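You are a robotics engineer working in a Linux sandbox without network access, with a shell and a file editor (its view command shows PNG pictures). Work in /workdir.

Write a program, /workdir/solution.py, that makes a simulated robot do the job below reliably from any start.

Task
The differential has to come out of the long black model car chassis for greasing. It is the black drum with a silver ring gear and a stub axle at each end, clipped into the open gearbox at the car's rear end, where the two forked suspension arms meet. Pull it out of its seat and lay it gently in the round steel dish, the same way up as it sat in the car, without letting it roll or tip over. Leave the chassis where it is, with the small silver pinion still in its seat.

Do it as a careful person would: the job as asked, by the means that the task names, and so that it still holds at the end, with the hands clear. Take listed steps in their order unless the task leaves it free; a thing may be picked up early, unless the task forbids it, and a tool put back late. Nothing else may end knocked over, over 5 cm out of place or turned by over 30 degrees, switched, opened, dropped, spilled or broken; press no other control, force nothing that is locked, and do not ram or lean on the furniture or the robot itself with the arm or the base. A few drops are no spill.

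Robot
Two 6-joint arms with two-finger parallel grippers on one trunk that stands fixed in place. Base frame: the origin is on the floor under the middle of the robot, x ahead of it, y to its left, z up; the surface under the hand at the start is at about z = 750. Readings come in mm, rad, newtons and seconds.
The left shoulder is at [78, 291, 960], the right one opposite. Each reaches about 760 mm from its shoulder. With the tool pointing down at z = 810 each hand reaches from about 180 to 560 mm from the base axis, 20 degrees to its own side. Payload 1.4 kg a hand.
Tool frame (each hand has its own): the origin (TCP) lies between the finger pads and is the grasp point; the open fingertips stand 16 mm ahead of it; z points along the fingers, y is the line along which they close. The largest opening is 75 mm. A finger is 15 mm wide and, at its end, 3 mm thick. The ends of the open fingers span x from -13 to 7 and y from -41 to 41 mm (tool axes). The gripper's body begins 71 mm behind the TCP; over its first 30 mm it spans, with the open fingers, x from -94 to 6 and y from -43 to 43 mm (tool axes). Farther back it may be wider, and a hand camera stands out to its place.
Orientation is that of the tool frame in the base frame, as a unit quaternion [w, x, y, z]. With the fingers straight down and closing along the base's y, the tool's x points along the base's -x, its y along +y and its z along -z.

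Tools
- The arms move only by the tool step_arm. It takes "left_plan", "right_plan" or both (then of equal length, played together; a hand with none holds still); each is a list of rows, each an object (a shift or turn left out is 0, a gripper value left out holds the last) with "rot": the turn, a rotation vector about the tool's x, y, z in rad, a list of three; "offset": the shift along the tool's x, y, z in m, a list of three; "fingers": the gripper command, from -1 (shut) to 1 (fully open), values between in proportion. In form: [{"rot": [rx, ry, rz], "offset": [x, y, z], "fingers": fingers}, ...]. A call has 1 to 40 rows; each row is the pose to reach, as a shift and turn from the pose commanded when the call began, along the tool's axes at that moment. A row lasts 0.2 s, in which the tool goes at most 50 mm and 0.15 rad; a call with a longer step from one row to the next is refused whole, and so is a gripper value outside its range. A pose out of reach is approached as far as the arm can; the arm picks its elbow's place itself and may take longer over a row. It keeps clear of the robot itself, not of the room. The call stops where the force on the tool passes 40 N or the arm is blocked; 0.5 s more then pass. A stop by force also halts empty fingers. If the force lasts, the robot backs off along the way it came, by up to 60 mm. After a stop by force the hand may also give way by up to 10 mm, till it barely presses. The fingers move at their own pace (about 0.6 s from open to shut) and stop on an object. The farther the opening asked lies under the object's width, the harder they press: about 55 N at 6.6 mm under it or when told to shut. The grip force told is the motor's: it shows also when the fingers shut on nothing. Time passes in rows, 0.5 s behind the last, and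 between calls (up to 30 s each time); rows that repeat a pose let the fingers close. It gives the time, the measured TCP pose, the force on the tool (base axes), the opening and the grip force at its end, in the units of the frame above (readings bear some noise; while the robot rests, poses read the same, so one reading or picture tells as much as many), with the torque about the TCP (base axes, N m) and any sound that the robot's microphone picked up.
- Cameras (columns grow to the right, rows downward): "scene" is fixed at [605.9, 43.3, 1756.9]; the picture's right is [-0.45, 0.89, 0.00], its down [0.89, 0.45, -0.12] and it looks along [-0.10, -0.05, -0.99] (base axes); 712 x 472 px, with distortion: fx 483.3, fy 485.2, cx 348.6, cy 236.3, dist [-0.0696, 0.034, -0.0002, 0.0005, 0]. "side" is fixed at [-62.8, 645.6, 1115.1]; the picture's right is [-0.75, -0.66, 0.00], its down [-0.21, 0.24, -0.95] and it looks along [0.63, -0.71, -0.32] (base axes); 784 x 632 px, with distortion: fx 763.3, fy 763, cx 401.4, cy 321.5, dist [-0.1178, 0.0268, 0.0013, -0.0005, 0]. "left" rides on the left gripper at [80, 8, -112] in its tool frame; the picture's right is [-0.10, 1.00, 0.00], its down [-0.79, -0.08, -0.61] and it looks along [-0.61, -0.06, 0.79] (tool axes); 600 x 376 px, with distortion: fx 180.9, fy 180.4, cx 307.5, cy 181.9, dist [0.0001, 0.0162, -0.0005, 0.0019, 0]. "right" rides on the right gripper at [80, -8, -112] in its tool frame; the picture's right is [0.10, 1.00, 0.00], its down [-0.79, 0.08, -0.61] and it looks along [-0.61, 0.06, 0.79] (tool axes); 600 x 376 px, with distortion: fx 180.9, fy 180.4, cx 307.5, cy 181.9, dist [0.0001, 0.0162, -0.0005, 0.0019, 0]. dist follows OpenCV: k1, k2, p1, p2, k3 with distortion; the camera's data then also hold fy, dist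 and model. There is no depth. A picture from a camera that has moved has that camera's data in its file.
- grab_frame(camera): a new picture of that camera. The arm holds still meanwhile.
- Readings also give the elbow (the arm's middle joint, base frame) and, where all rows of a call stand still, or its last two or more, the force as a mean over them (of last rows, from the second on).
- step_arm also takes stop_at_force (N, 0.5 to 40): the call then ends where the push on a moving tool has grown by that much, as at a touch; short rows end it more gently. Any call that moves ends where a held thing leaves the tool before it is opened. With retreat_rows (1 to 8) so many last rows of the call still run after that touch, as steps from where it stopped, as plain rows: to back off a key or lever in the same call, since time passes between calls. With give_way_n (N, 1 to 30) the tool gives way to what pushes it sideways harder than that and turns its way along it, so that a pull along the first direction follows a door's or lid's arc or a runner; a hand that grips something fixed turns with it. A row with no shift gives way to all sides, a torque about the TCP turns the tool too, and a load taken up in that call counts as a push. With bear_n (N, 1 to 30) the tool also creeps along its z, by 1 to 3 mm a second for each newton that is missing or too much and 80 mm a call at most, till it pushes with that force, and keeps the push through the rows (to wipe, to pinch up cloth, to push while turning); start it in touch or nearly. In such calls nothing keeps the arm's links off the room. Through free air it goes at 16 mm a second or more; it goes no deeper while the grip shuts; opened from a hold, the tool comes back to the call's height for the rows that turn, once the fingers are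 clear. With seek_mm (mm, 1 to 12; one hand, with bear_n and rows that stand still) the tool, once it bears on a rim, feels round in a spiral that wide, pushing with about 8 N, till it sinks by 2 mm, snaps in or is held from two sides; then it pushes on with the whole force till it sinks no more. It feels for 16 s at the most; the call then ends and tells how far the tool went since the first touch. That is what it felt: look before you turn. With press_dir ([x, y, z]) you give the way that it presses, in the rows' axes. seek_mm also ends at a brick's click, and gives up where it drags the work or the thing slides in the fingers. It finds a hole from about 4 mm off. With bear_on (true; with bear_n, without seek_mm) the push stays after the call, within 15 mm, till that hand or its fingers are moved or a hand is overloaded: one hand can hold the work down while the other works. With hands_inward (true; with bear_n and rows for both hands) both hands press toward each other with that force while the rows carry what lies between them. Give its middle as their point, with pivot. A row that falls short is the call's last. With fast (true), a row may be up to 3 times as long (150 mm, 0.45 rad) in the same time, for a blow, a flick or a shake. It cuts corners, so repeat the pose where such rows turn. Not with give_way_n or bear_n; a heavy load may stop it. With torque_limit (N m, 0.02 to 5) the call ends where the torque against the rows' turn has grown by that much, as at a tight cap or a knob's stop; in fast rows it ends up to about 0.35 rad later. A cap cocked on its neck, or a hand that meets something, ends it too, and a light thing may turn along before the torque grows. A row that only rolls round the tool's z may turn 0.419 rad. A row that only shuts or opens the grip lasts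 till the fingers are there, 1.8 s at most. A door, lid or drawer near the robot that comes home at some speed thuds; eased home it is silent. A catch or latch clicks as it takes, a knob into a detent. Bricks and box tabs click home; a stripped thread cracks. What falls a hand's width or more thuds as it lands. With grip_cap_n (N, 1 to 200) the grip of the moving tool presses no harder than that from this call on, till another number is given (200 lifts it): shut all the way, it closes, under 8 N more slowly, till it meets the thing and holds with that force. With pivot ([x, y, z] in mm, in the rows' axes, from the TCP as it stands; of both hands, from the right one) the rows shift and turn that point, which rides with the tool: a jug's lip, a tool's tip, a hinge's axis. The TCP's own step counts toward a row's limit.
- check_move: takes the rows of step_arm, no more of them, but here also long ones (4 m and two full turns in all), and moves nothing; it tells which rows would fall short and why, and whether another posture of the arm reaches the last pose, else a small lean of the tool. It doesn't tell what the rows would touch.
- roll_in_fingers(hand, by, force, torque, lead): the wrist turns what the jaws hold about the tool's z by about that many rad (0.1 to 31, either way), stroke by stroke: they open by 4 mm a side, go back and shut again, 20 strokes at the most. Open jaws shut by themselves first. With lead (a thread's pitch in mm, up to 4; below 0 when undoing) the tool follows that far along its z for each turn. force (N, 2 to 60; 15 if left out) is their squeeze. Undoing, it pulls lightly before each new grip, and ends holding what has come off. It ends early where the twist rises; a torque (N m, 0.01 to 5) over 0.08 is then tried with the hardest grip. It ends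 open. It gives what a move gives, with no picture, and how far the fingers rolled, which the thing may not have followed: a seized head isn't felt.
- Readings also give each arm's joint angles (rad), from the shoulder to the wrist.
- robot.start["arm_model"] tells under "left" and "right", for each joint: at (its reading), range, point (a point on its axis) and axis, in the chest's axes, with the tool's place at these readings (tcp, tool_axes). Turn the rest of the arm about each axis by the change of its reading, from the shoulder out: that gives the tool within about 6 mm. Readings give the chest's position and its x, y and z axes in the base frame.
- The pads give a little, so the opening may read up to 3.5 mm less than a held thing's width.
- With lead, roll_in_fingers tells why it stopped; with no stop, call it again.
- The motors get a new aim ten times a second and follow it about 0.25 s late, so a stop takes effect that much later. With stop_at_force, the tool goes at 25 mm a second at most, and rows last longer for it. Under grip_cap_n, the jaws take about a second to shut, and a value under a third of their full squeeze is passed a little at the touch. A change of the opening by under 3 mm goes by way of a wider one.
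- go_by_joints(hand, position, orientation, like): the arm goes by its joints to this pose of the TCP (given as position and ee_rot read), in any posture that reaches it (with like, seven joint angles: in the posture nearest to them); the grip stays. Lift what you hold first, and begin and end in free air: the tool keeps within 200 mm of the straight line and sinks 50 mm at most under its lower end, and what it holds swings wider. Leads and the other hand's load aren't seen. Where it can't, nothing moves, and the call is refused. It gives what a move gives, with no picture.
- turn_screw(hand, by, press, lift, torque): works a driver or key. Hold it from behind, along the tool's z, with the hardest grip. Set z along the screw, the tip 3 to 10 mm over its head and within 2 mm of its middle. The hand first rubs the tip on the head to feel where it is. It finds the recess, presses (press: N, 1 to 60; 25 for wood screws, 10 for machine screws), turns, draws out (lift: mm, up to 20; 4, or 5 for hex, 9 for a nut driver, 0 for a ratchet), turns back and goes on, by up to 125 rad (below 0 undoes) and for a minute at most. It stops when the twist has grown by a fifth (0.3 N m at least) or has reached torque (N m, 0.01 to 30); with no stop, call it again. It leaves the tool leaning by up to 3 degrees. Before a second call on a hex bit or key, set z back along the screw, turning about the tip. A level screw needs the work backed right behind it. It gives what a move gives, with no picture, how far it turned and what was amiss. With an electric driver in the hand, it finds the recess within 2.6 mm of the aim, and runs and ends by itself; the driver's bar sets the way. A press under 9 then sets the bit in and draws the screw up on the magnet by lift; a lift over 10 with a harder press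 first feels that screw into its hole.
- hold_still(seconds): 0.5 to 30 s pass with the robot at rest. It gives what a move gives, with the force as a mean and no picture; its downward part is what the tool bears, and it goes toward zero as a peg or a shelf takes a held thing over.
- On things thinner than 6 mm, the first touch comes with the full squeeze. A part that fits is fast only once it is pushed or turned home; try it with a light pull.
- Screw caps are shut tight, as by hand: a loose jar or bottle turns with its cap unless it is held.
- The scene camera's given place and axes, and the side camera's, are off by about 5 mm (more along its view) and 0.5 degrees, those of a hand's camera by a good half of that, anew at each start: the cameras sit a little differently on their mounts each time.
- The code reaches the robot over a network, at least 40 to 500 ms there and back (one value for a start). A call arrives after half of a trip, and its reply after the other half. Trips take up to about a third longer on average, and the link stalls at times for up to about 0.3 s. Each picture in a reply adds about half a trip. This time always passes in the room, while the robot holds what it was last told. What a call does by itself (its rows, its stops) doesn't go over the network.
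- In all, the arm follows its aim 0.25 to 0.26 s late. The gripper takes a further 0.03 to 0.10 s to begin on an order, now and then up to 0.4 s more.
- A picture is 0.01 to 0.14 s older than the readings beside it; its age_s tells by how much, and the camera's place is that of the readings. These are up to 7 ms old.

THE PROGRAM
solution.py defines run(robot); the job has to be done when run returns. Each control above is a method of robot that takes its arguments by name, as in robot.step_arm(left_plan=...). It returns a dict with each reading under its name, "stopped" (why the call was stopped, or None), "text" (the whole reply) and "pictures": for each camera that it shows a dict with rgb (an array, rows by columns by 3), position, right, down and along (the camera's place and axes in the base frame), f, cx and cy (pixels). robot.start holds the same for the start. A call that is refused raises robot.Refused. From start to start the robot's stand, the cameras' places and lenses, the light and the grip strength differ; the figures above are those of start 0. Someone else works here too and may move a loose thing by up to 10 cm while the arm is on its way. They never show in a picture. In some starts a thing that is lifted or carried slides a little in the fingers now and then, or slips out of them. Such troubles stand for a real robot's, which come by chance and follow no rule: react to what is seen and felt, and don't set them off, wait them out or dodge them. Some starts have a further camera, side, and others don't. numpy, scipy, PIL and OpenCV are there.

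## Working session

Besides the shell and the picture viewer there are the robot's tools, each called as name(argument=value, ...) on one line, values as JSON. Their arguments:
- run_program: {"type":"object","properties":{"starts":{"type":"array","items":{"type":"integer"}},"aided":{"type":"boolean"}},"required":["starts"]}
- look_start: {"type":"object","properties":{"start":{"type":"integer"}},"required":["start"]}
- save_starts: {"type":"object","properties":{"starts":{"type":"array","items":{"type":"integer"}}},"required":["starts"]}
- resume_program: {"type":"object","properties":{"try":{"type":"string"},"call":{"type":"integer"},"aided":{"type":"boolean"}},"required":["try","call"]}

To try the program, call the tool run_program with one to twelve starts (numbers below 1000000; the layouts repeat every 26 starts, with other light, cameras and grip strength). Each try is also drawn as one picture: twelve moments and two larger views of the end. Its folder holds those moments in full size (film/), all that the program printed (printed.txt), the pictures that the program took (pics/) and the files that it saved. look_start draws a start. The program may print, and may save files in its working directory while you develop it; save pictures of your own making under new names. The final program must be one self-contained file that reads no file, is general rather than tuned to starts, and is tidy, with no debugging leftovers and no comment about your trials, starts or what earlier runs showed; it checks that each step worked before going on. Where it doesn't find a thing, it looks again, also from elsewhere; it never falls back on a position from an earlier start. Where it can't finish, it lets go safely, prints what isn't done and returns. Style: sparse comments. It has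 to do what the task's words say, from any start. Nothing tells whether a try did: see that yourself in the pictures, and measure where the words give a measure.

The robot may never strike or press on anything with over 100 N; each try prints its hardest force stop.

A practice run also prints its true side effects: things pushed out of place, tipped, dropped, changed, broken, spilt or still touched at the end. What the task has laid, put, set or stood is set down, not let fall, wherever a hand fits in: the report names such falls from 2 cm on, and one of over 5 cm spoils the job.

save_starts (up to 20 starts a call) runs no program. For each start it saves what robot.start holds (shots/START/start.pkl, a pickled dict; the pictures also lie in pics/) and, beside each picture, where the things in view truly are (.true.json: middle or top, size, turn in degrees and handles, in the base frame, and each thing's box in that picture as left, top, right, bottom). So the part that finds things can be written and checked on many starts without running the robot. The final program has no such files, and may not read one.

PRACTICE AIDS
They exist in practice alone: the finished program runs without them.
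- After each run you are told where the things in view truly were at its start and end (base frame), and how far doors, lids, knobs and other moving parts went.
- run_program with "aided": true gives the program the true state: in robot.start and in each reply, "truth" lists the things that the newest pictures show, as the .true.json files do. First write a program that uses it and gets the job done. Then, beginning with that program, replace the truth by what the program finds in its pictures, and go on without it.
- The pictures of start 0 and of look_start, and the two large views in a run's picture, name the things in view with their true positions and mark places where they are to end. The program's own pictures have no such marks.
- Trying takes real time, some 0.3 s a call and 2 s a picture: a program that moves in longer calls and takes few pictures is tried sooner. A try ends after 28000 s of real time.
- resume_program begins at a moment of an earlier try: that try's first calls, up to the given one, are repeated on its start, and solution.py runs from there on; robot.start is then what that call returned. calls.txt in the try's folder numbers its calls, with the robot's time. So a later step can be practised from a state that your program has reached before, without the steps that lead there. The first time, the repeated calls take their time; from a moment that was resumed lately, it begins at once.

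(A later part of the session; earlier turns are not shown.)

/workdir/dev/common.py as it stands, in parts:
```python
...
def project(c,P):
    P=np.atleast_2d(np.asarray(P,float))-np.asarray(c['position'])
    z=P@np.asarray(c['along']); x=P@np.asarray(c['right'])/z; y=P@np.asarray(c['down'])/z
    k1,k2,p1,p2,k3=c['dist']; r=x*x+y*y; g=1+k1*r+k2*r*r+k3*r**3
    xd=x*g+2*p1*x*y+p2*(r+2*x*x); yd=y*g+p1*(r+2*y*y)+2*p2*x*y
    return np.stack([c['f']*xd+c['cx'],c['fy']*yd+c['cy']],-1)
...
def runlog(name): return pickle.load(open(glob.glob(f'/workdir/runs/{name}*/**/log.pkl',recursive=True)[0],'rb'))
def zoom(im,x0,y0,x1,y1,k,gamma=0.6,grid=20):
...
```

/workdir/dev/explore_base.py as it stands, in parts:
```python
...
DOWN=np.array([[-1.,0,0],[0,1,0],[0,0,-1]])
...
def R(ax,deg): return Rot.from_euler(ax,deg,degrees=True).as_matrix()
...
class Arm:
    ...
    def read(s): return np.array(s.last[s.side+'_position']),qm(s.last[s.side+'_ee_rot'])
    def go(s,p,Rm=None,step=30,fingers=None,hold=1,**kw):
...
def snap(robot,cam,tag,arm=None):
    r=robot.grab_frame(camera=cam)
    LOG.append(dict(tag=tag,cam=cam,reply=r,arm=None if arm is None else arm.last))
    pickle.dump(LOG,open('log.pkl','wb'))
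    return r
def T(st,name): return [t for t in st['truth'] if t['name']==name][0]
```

View /workdir/dev/a.png

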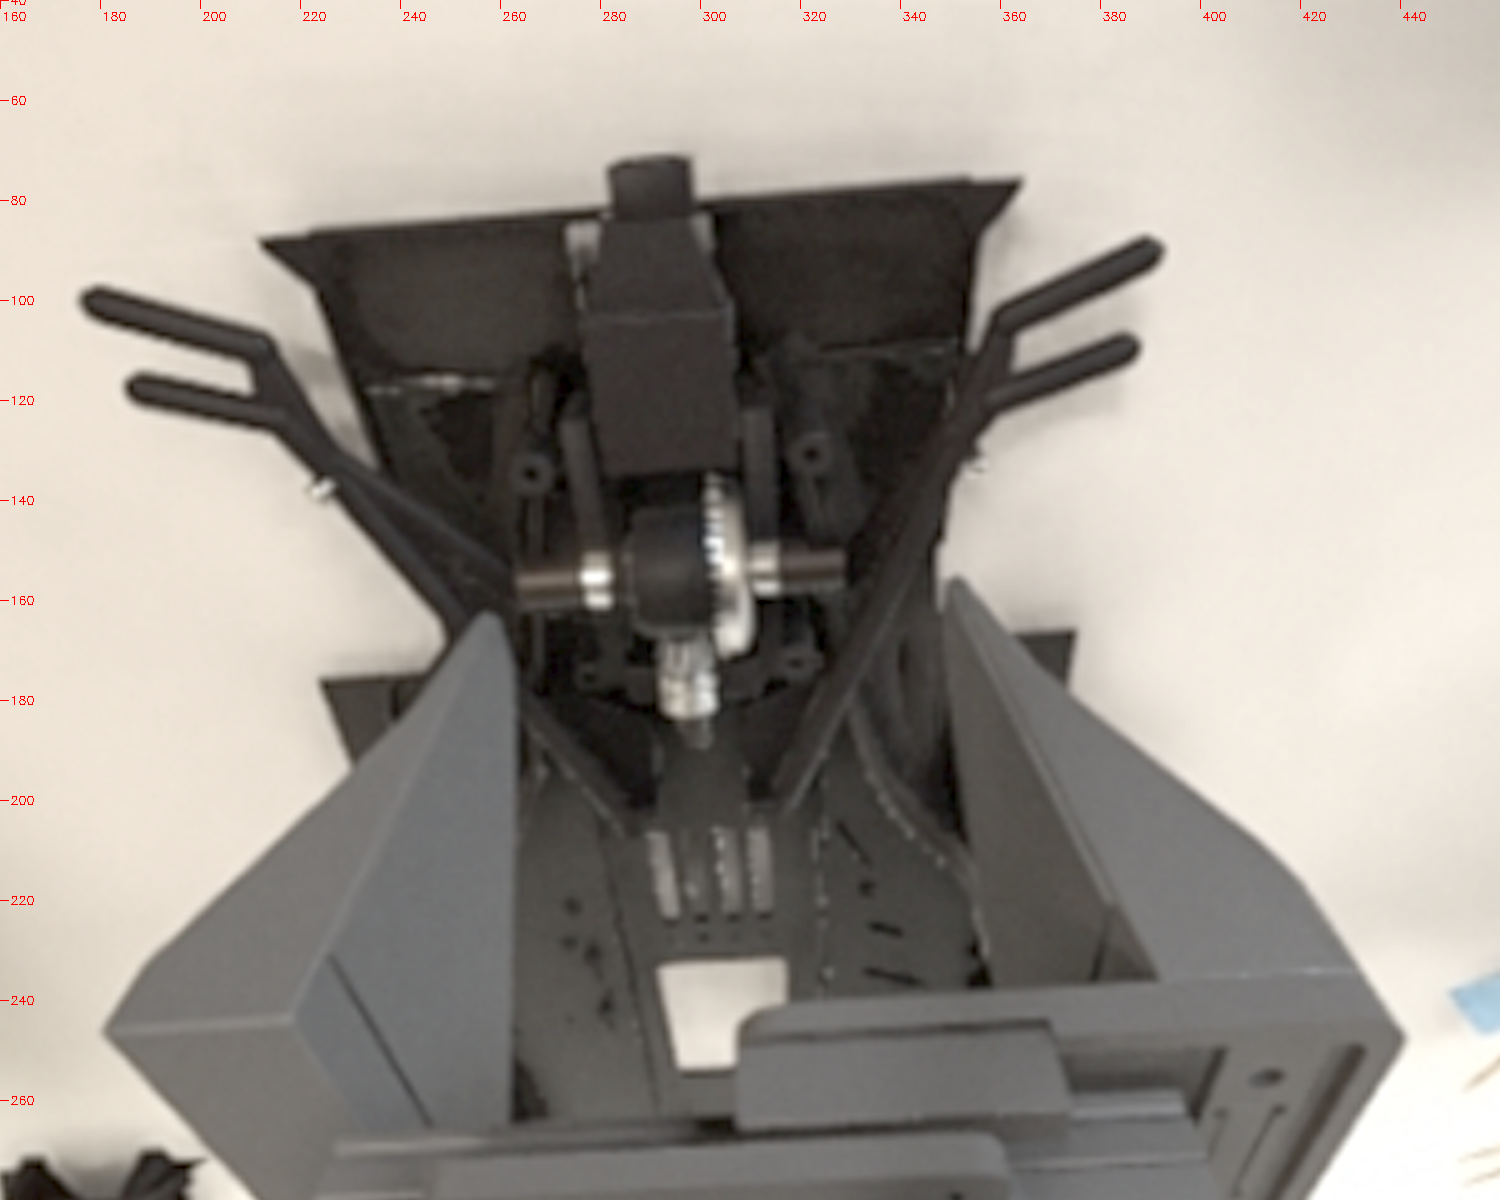

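View /workdir/dev/b.png

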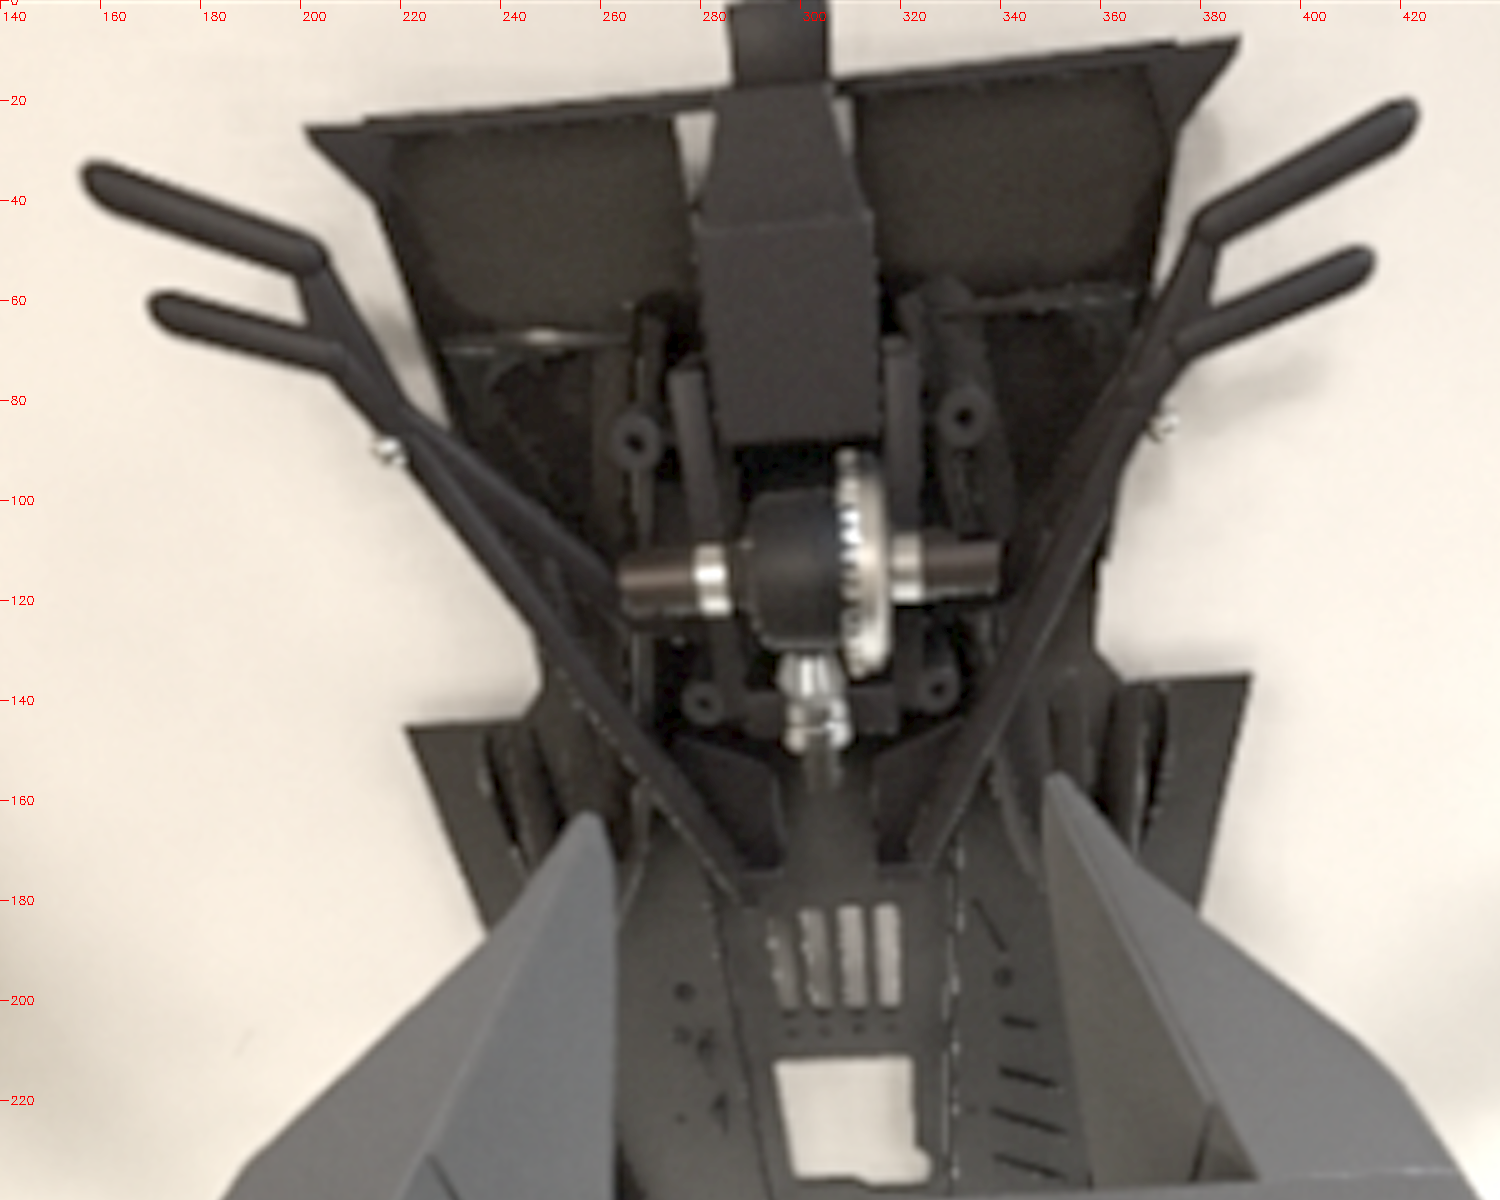

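View /workdir/dev/c.png

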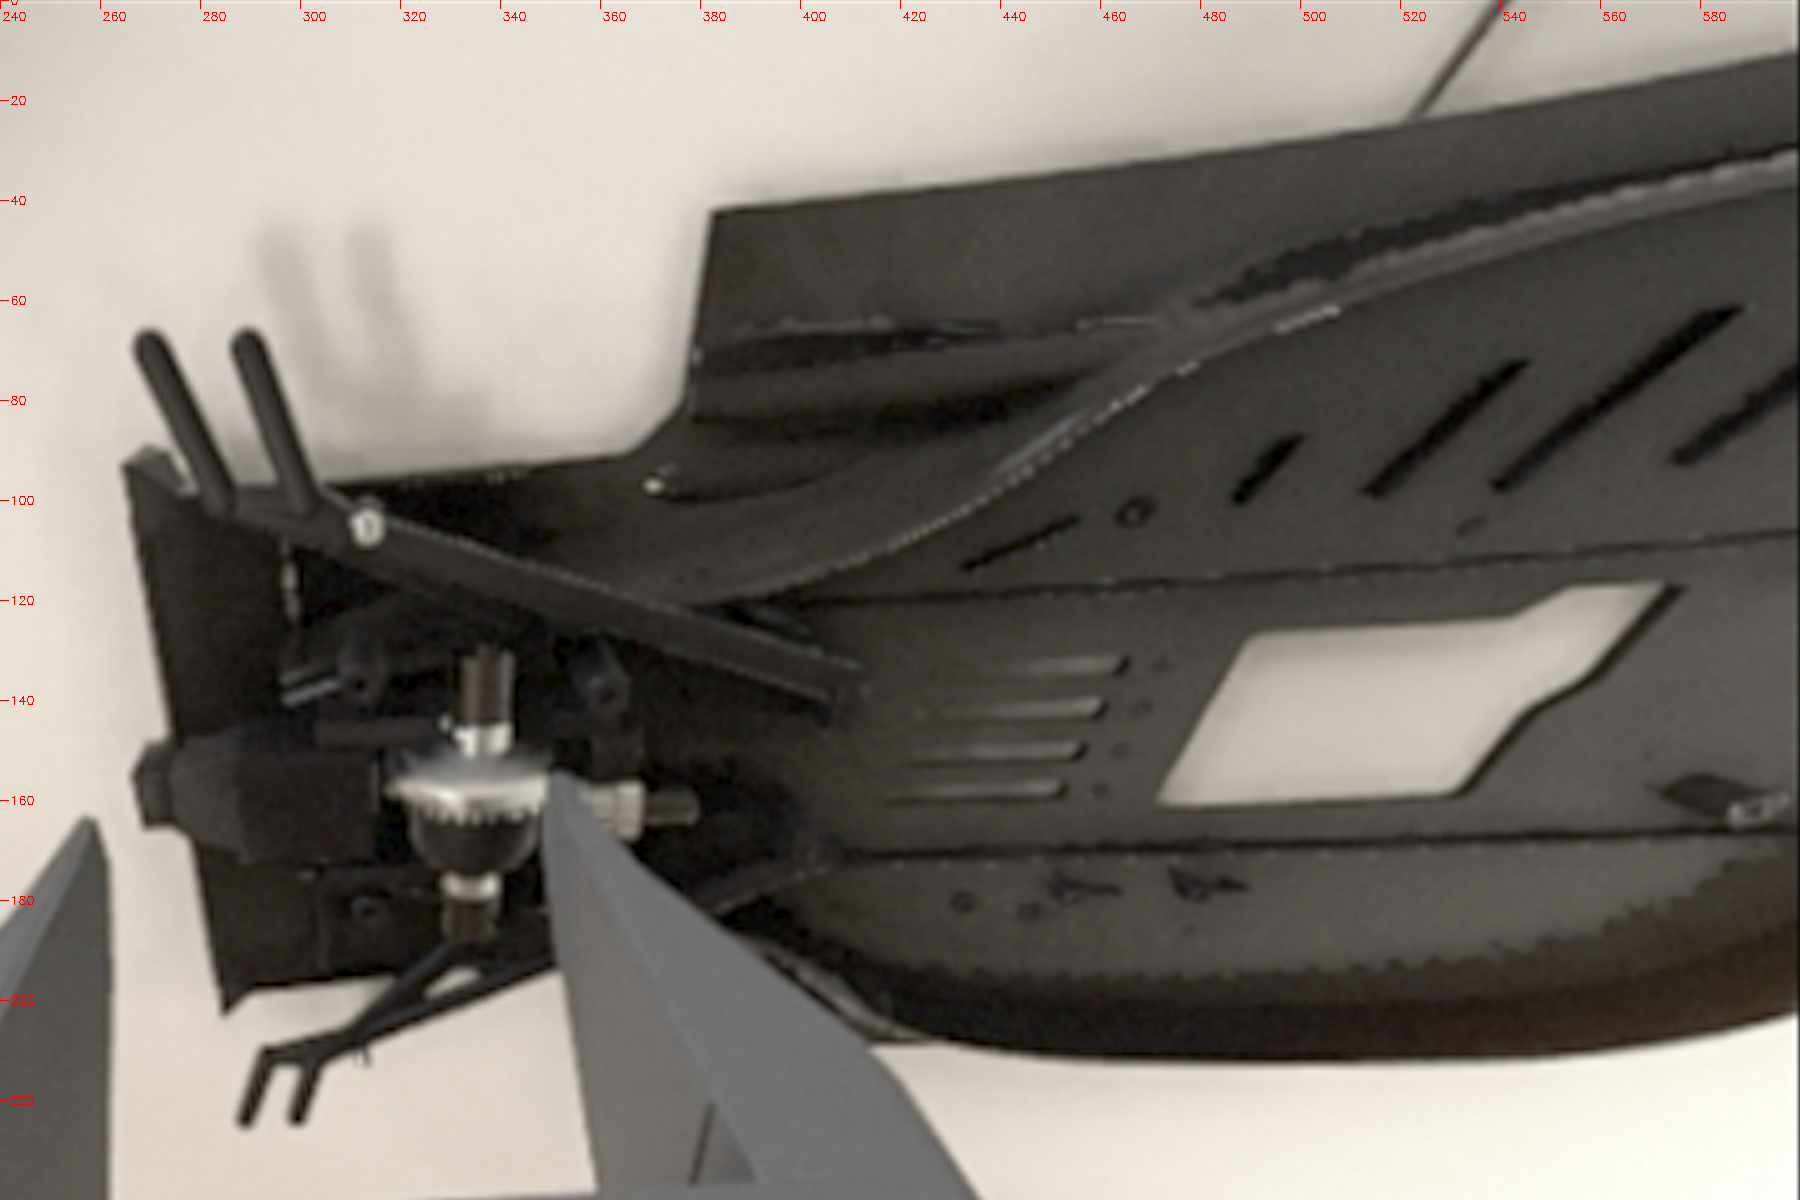

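```bash
cd /workdir/dev; python3 -c "
from common import *
L=runlog('002')
V={e['tag']:e['reply']['pictures']['left'] for e in L if e['cam']=='left'}
Image.fromarray(zoom(V['yaw-60']['rgb'],240,40,600,290,5)).save('a.png')
Image.fromarray(zoom(V['yaw45']['rgb'],120,40,380,320,5)).save('b.png')
Image.fromarray(zoom(V['h120']['rgb'],200,40,400,270,6)).save('c.png')
"
```

```text
(no output)
```

View /workdir/dev/a.png

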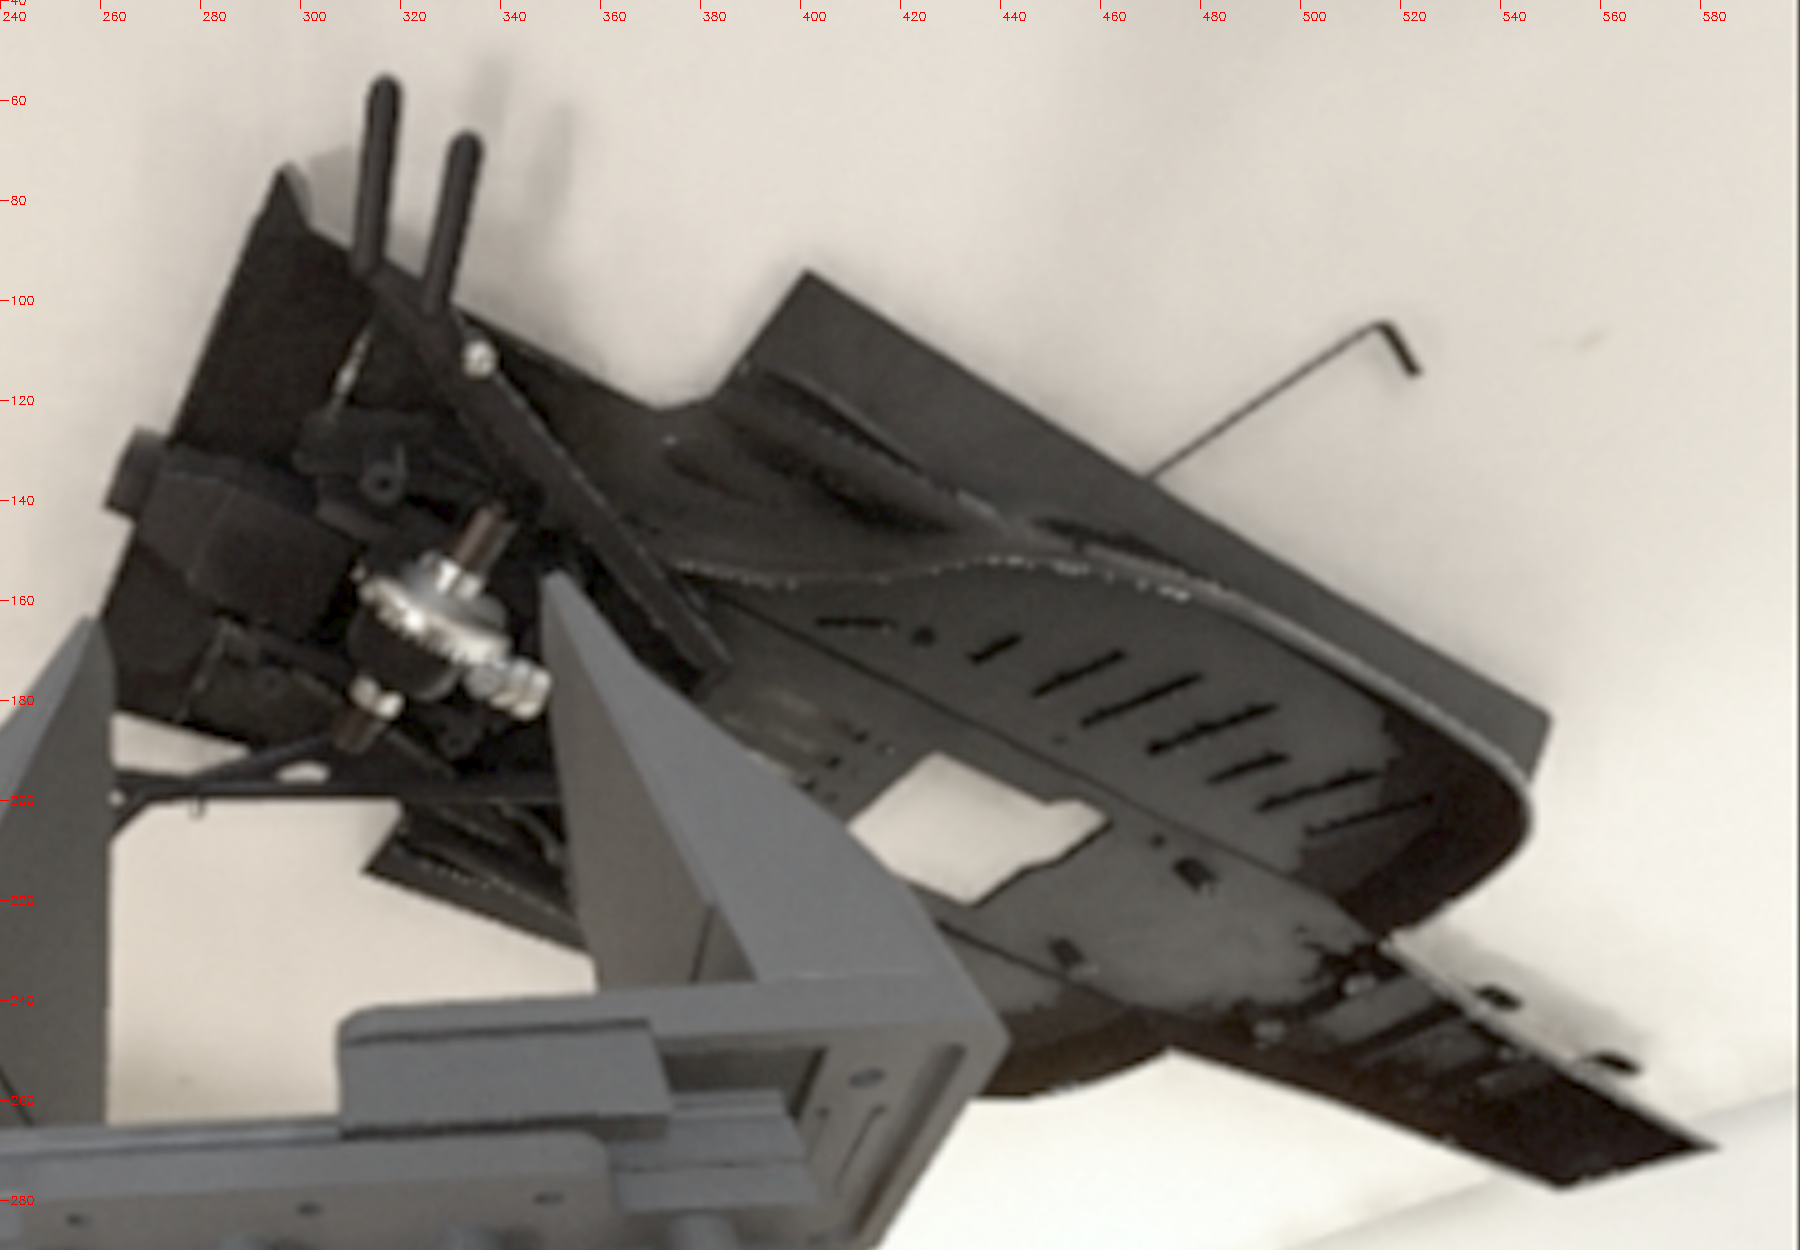

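View /workdir/dev/b.png

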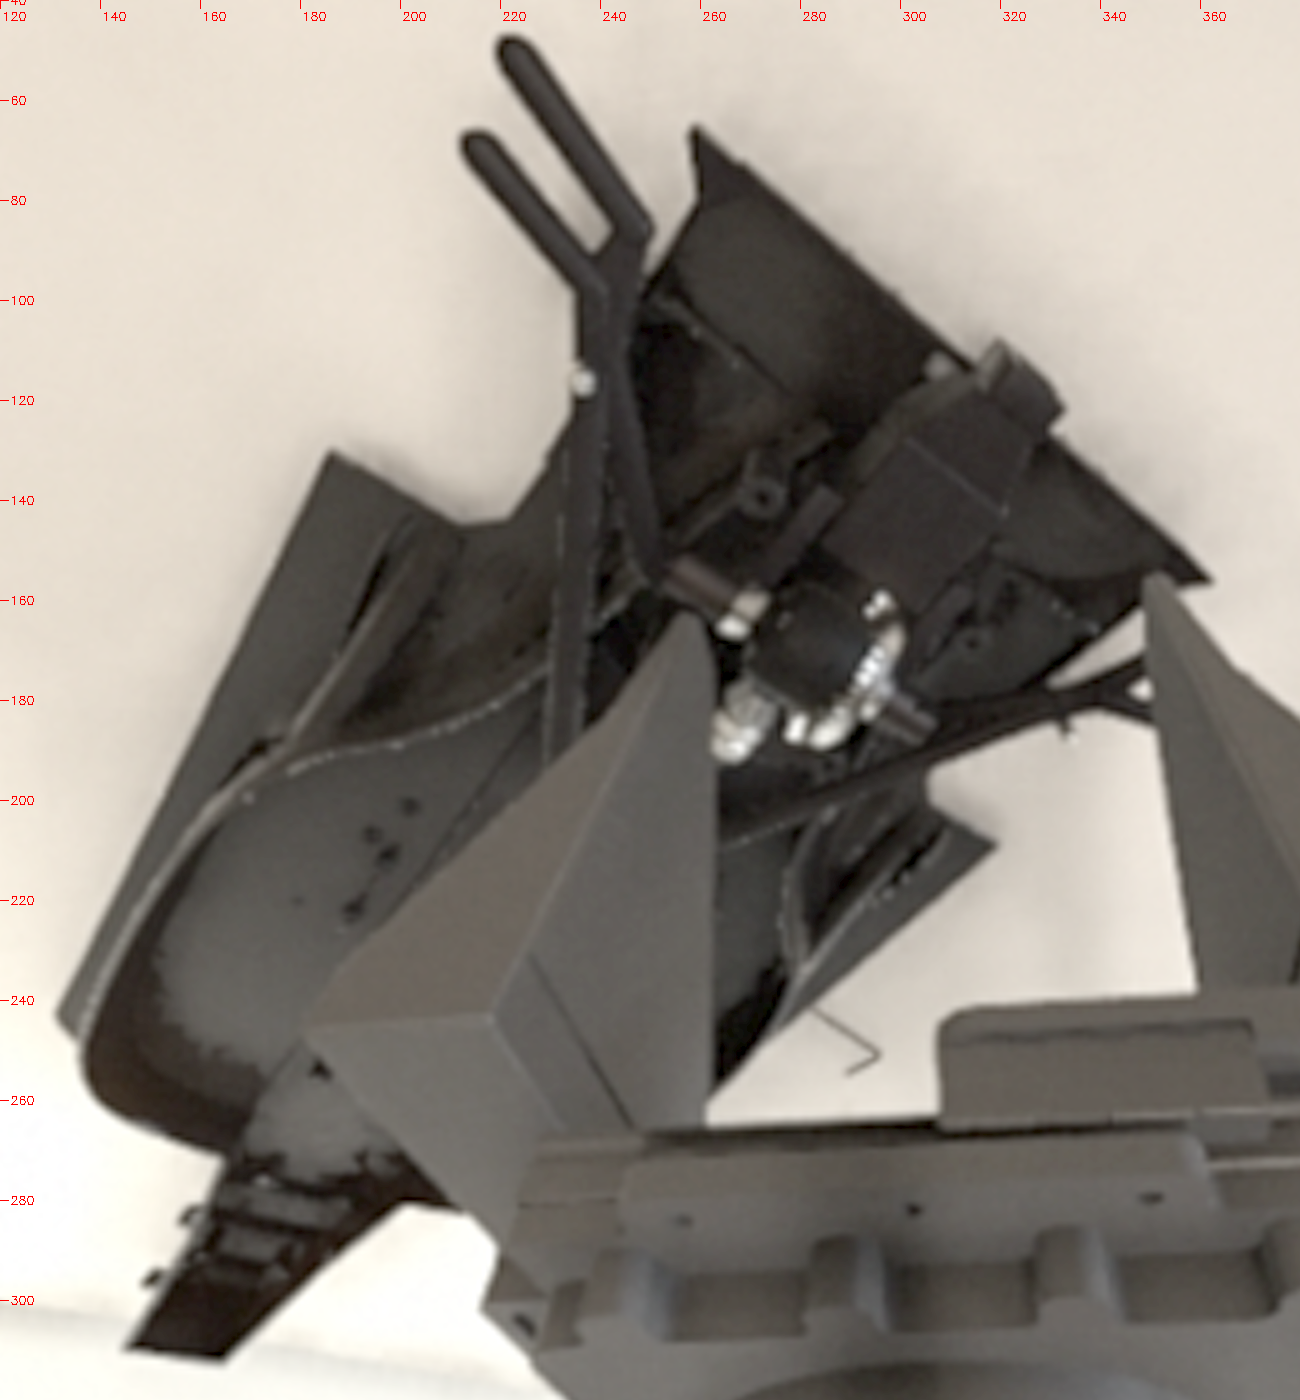

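View /workdir/dev/c.png

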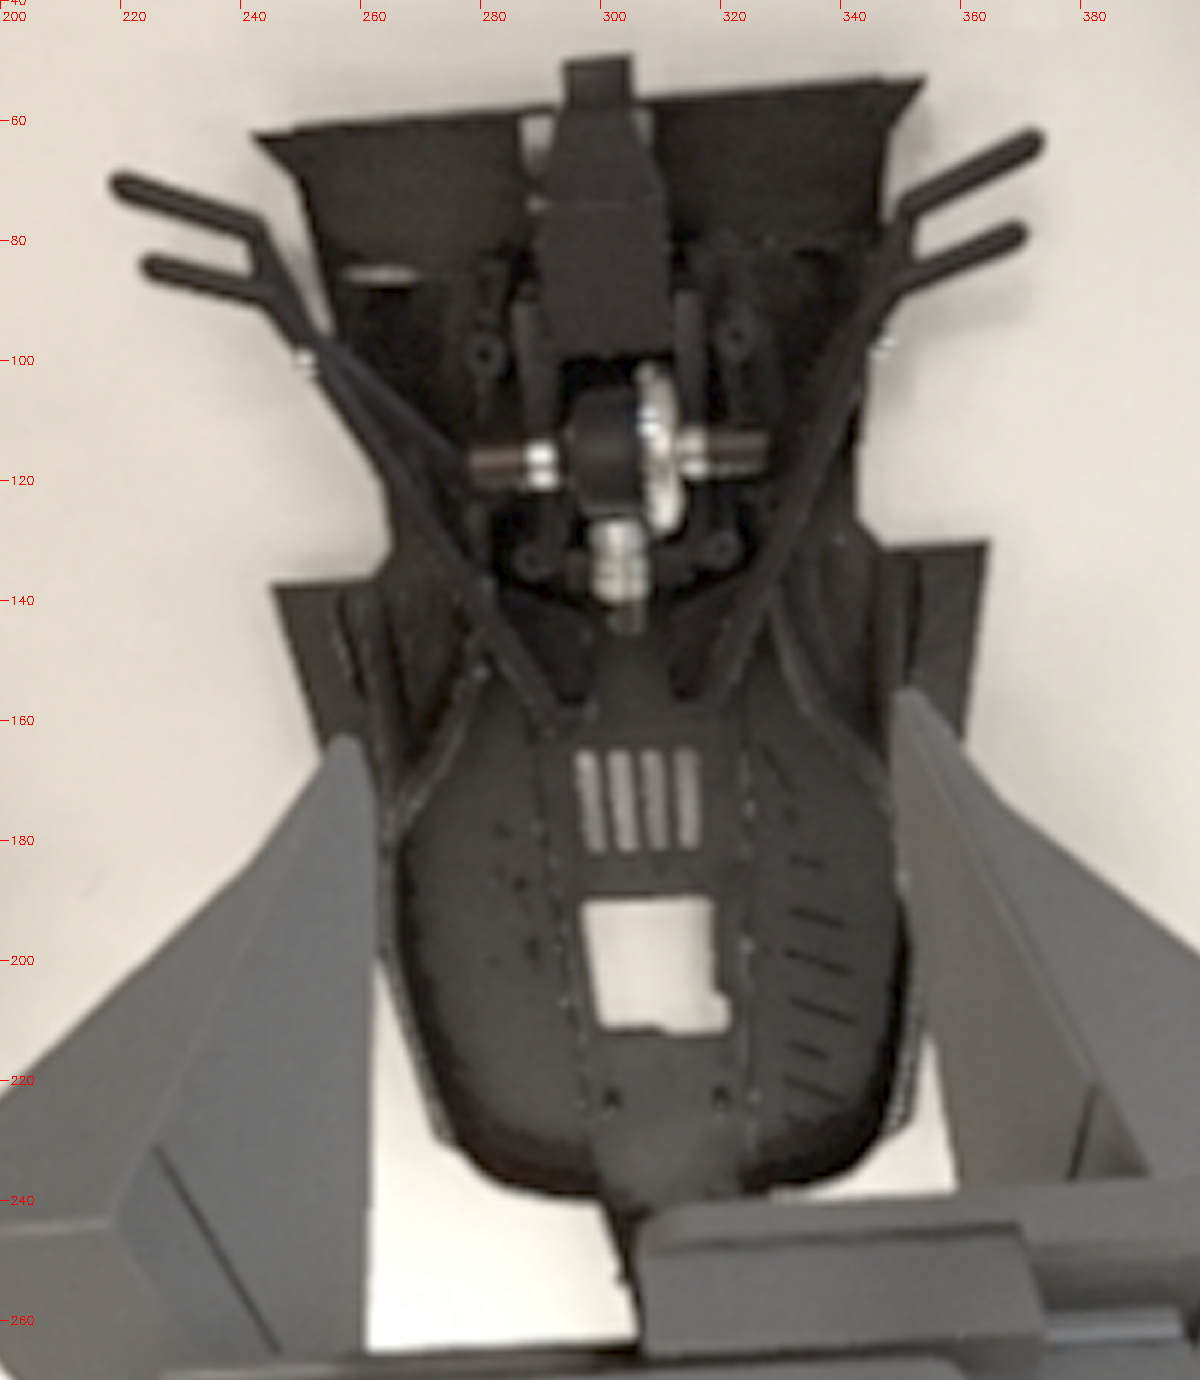

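```bash
cd /workdir/dev; cat > ba0.py <<'E'
from common import *
from scipy.optimize import least_squares
from scipy.spatial.transform import Rotation as Rot
import re
A={'h45':((160,40,5),"dR (258,240), dL (1024,178), fR1 (98,301), fR2 (141,388), fL1 (1147,252), fL2 (1124,349), wR (318,679), wL (1077,629), bR (320,488), bL(974,462), hR1 (531,473), hL1 (811,454), hR2 (588,676), hL2(797,662), winRR (657,964), winRL(786,958), winFR (678,1068), sR (516,586), sL(845,568), tR (607,165), tL (693,157), gR1 (260,349), gR2 (275,413), gL1 (1003,322), gL2(987,402)"),
'fwd':((140,0,5),"dR (302,127), dL (1242,35), fR1 (99,179), fR2 (167,308), fL1 (1401,116), fL2 (1357,262), wR (402,727), wL (1253,672), bR (388,450), bL (1163,423), hR1 (634,441), hL1 (963,416), hR2 (703,703), hL2 (937,690), winRR (775,1062), winRL (910,1056), winFR (794,1177), sR (619,581), sL (1000,565), nR1 (542,688), nR2 (522,719), nL1 (1096,652), nL2 (1121,678), gR1 (311,258), gR2(330,357), gL1 (1208,228), gL2 (1184,343), aL (922,866)"),
'yaw-90':((240,0,5),"dL (122,467), dR (223,1018), fL1 (149,346), fL2 (247,344), fR1 (246,1119), fR2 (297,1116), wL (712,210), nL1 (630,452), nL2 (684,403), bL (368,525), hL1 (362,684), hL2 (606,691), hR1 (366,909), winRR (1157,803), winRL (1252,635), winFR (1453,793), sL (488,660), sR(467,932), gL1 (218,500), gL2 (302,502), gR1 (267,1057), gR2 (313,1058), aL (856,678), tL (131,778), tR (143,828)"),
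'yaw-60':((240,40,5),"dL (278,172), fL1 (386,91), fL2 (466,147), wL (807,268), wfL (1553,716), nL1 (660,410), nL2 (711,398), bL (479,357), hL1 (383,483), hR1 (272,685), hR2 (455,741), winRR (848,826), winRL (937,752), winFR(968,904), wR (360,873), sL (493,517), sR (347,742), gL1 (370,265), gL2 (436,303), tL(117,463), tR (103,508), aL (724,665), noseR (1560,1191), noseL (1722,1147)"),
'yaw45':((120,40,5),"dR (695,123), dL (1216,581), fR1 (513,52), fR2 (477,146), wR (331,449), wL (1000,844), wfR (54,1016), nR1 (510,519), nR2 (456,524), bR (581,380), hR1 (763,497), hL1 (972,641), sR (673,571), sL (927,733), gR1 (632,228), gR2(590,290), tL (1066,409), nL1 (928,772), nL2 (930,803), noseR (122,1349), noseL(226,1362)"),
'h120':((200,40,6),"dR (248,133), dL (928,74), fR1 (122,184), fR2 (152,267), fL1 (1031,142), fL2 (1014,235), wR (270,585), wL (991,539), bR(303,360), bL(881,346), hR1 (486,355), hL1 (738,336), hR2 (531,560), hL2 (722,550), winRR (582,902), winRL (711,898), winFR (601,1026), sR (469,463), sL (767,446), tR(562,60), tL(633,53), nR1 (391,548), nR2 (376,579), nL1 (857,520), nL2 (878,547), wfR (436,1139), wfL (912,1121), gR1 (255,227), gR2(262,294), gL1(905,207), gL2 (898,284)")}
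L=runlog('002'); V={e['tag']:e['reply']['pictures']['left'] for e in L if e['cam']=='left'}
D=np.array([456,72,782.])
obs={}
for v,((x0,y0,k),s) in A.items():
    obs[v]={n:np.array([x0+int(a)/k,y0+int(b)/k]) for n,a,b in re.findall(r'(\w+)\s*\((\d+),(\d+)\)',s)}
names=sorted({n for o in obs.values() for n in o}); views=list(A)
def cam(c,x):
    Rm=Rot.from_rotvec(x[:3]).as_matrix(); c=dict(c)
    c['position']=c['position']-D+x[3:]
    for k in ('right','down','along'): c[k]=Rm@c[k]
    return c
def ray(c,uv):
    return c['along']+c['right']*(uv[0]-c['cx'])/c['f']+c['down']*(uv[1]-c['cy'])/c['fy']
X0=[]
for n in names:
    v=[v for v in views if n in obs[v]][0]; c=V[v]; r=ray(c,obs[v][n]); X0.append(c['position']+r*(770-c['position'][2])/r[2]-D)
def res(p):
    X=dict(zip(names,p[6*len(views):].reshape(-1,3))); r=[]
    for i,v in enumerate(views):
        c=cam(V[v],p[6*i:6*i+6]); ns=list(obs[v])
        r.append(((project(c,[X[n] for n in ns])-[obs[v][n] for n in ns])/0.3).ravel())
        r.append(p[6*i:6*i+3]/0.2); r.append(p[6*i+3:6*i+6]/30)
    r.append((X['sR']+X['sL'])/0.2); r.append([(X['wL'][1]-X['wR'][1]-184)/0.3,(X['wL'][2]-X['wR'][2])/.1,(X['wL'][2]+X['wR'][2]-X['wfL'][2]-X['wfR'][2])/.2,(X['wL'][1]+X['wR'][1]-X['wfL'][1]-X['wfR'][1])/.2])
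    return np.concatenate(r)
s=least_squares(res,np.r_[np.zeros(6*len(views)),np.ravel(X0)],loss='soft_l1',x_scale='jac')
print(np.sqrt(np.mean(s.fun**2)))
X=dict(zip(names,s.x[6*len(views):].reshape(-1,3)))
for n in names: print(n,np.round(X[n],1))
def qm(q): return Rot.from_quat([q[1],q[2],q[3],q[0]]).as_matrix()
for i,v in enumerate(views):
    x=s.x[6*i:6*i+6]; arm=[e for e in L if e['tag']==v][0]['arm']; p=np.array(arm['left_position'])
    tcp=V[v]['position']+x[3:]+Rot.from_rotvec(x[:3]).apply(p-V[v]['position'])
    print(v,'rot',np.round(np.degrees(x[:3]),2),'cam',np.round(x[3:],1),'tcp err',np.round(tcp-p,1),arm['left_joint angles'])
pickle.dump((X,{v:cam(V[v],s.x[6*i:6*i+6]) for i,v in enumerate(views)}),open('ba0.pkl','wb'))
E
python3 ba0.py
```

```text
1.4043159230862523
aL [ 70.9  19.1 -14.2]
bL [-18.6  54.1   1.1]
bR [-23.7 -59.6   5.9]
dL [-60.4  61.7 -14.5]
dR [-59.8 -66.  -15.8]
fL1 [-50.1  79.4  -2.5]
fL2 [-35.6  78.8  -3. ]
fR1 [-54.6 -86.2   1.2]
fR2 [-41.3 -85.6   0.7]
gL1 [-41.2  57.8  -3.1]
gL2 [-28.2  57.   -3.4]
gR1 [-45.9 -64.2   0.4]
gR2 [-35.1 -65.3   1.2]
hL1 [-20.8  25.6  -4.2]
hL2 [24.  22.  -4.9]
hR1 [-21.  -25.2  -3.1]
hR2 [ 23.5 -21.7  -4.2]
nL1 [ 28.6  56.8 -30.5]
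nL2 [ 36.8  63.6 -31.6]
nR1 [ 29.2 -60.3 -30.9]
nR2 [ 38.3 -68.1 -33.8]
noseL [438.7  17.1  -6.7]
noseR [438.  -19.4  -6.5]
sL [ 0.2 31.2  0.9]
sR [ -0.2 -31.2  -0.9]
tL [-67.6   7.6  -4.8]
tR [-67.4  -4.8  -6.6]
wL [ 36.1  90.5 -30.6]
wR [ 36.4 -93.5 -30.6]
wfL [265.8  90.8 -29.1]
wfR [270.1 -93.8 -32. ]
winFR [213.3 -23.6 -36.6]
winRL [151.3  17.  -31.5]
winRR [158.5 -24.6 -39. ]
h45 rot [1.35 2.11 2.04] cam [2.6 4.8 1.6] tcp err [-1.5 10.2 -1.3] [0.476, 1.028, 0.0, 0.911, 1.211, 1.566, 0.478]
fwd rot [1.37 1.86 1.76] cam [-3.7  4.8 -1.5] tcp err [-7.   9.9 -4.4] [0.454, 1.325, 0.0, 0.298, 1.468, 1.567, 0.457]
yaw-90 rot [1.37 1.63 2.08] cam [ 3.4  9.3 -1.5] tcp err [ 3.  11.6 -3. ] [0.634, 0.852, 0.0, 1.243, 1.061, 1.571, -0.93]
yaw-60 rot [1.49 1.58 1.99] cam [1.9 7.8 0.6] tcp err [ 1.2 11.9 -2.2] [0.593, 0.906, 0.0, 1.115, 1.119, 1.573, -0.445]
yaw45 rot [1.38 2.05 1.57] cam [ 2.4  1.4 -1.3] tcp err [-3.1  5.7 -2.1] [0.461, 0.799, 0.0, 1.332, 1.025, 1.571, 1.234]
h120 rot [1.14 1.59 2.01] cam [0.7 4.1 0.7] tcp err [-2.1  9.2 -1.7] [0.473, 1.035, 0.0, 0.572, 1.497, 1.566, 0.473]
```

```bash
cd /workdir; cat dev/explore_base.py > solution.py; cat >> solution.py <<'E'
def run(robot):
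    D=np.array(T(robot.start,'differential')['centre']); S=np.array(T(robot.start,'steel parts dish')['centre'])
    L=Arm(robot,'left'); Rr=Arm(robot,'right')
    Rr.go([260,-230,900],DOWN)
    snap(robot,'right','cal1',Rr)
    Rr.go([260,-230,900],DOWN,fingers=0,hold=4); snap(robot,'right','cal0',Rr)
    Rr.go([260,-230,900],DOWN,fingers=-1,hold=4); snap(robot,'right','cal-1',Rr)
    L.go([S[0]+70,S[1]+20,900],DOWN); snap(robot,'left','cal1',L)
    L.go([S[0]+70,S[1]+20,850],DOWN,fingers=0,hold=4); snap(robot,'left','cal0',L)
    L.go([S[0],S[1],850],DOWN,fingers=-1,hold=4); snap(robot,'left','cal-1',L)
    L.go([S[0],S[1],815],DOWN,fingers=1,hold=4); snap(robot,'left','dish',L)
    L.go([S[0],S[1],870],DOWN)
    L.go(D+[-30,20,90],DOWN); snap(robot,'left','v1',L)
    L.go(D+[10,-30,60],R('x',-15)@DOWN); snap(robot,'left','v2',L)
    L.go(D+[-10,10,55],R('x',12)@R('y',-12)@DOWN); snap(robot,'left','v3',L)
    L.go(D+[0,0,50],DOWN); snap(robot,'left','v4',L)
    tgt=D+[0,0,50]
    for i in range(8):
        p,Rm=L.read()
        L.go(L.p+tgt-p,DOWN@Rm.T@L.R,hold=0); print('   ->',np.round(L.read()[0]-tgt,1),L.last['left_joint angles'],L.last['clock'])
    snap(robot,'left','v5',L)
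    for k in range(10):
        L.go(L.p+[0,0,1.5],hold=0); print('   ->',np.round(L.read()[0]-tgt,1),L.last['left_joint angles'])
    snap(robot,'left','v6',L)
    for k in range(10):
        L.go(L.p+[0,0,-1.5],hold=0); print('   ->',np.round(L.read()[0]-tgt,1),L.last['left_joint angles'])
    snap(robot,'left','v7',L)
    for k in range(12):
        L.go(L.p+[0,1.5*(1 if k<6 else -1),0],hold=0); print('   ->',np.round(L.read()[0]-tgt,1),L.last['left_joint angles'])
    snap(robot,'left','v8',L)
    L.go([300,300,900],DOWN)
    Rr.go(D+[-70,-60,110],R('z',25)@DOWN); snap(robot,'right','r1',Rr)
    Rr.go(D+[-35,-10,55],R('x',35)@DOWN); snap(robot,'right','r2',Rr)
    snap(robot,'scene','s',Rr)
E
```

```text
(no output)
```

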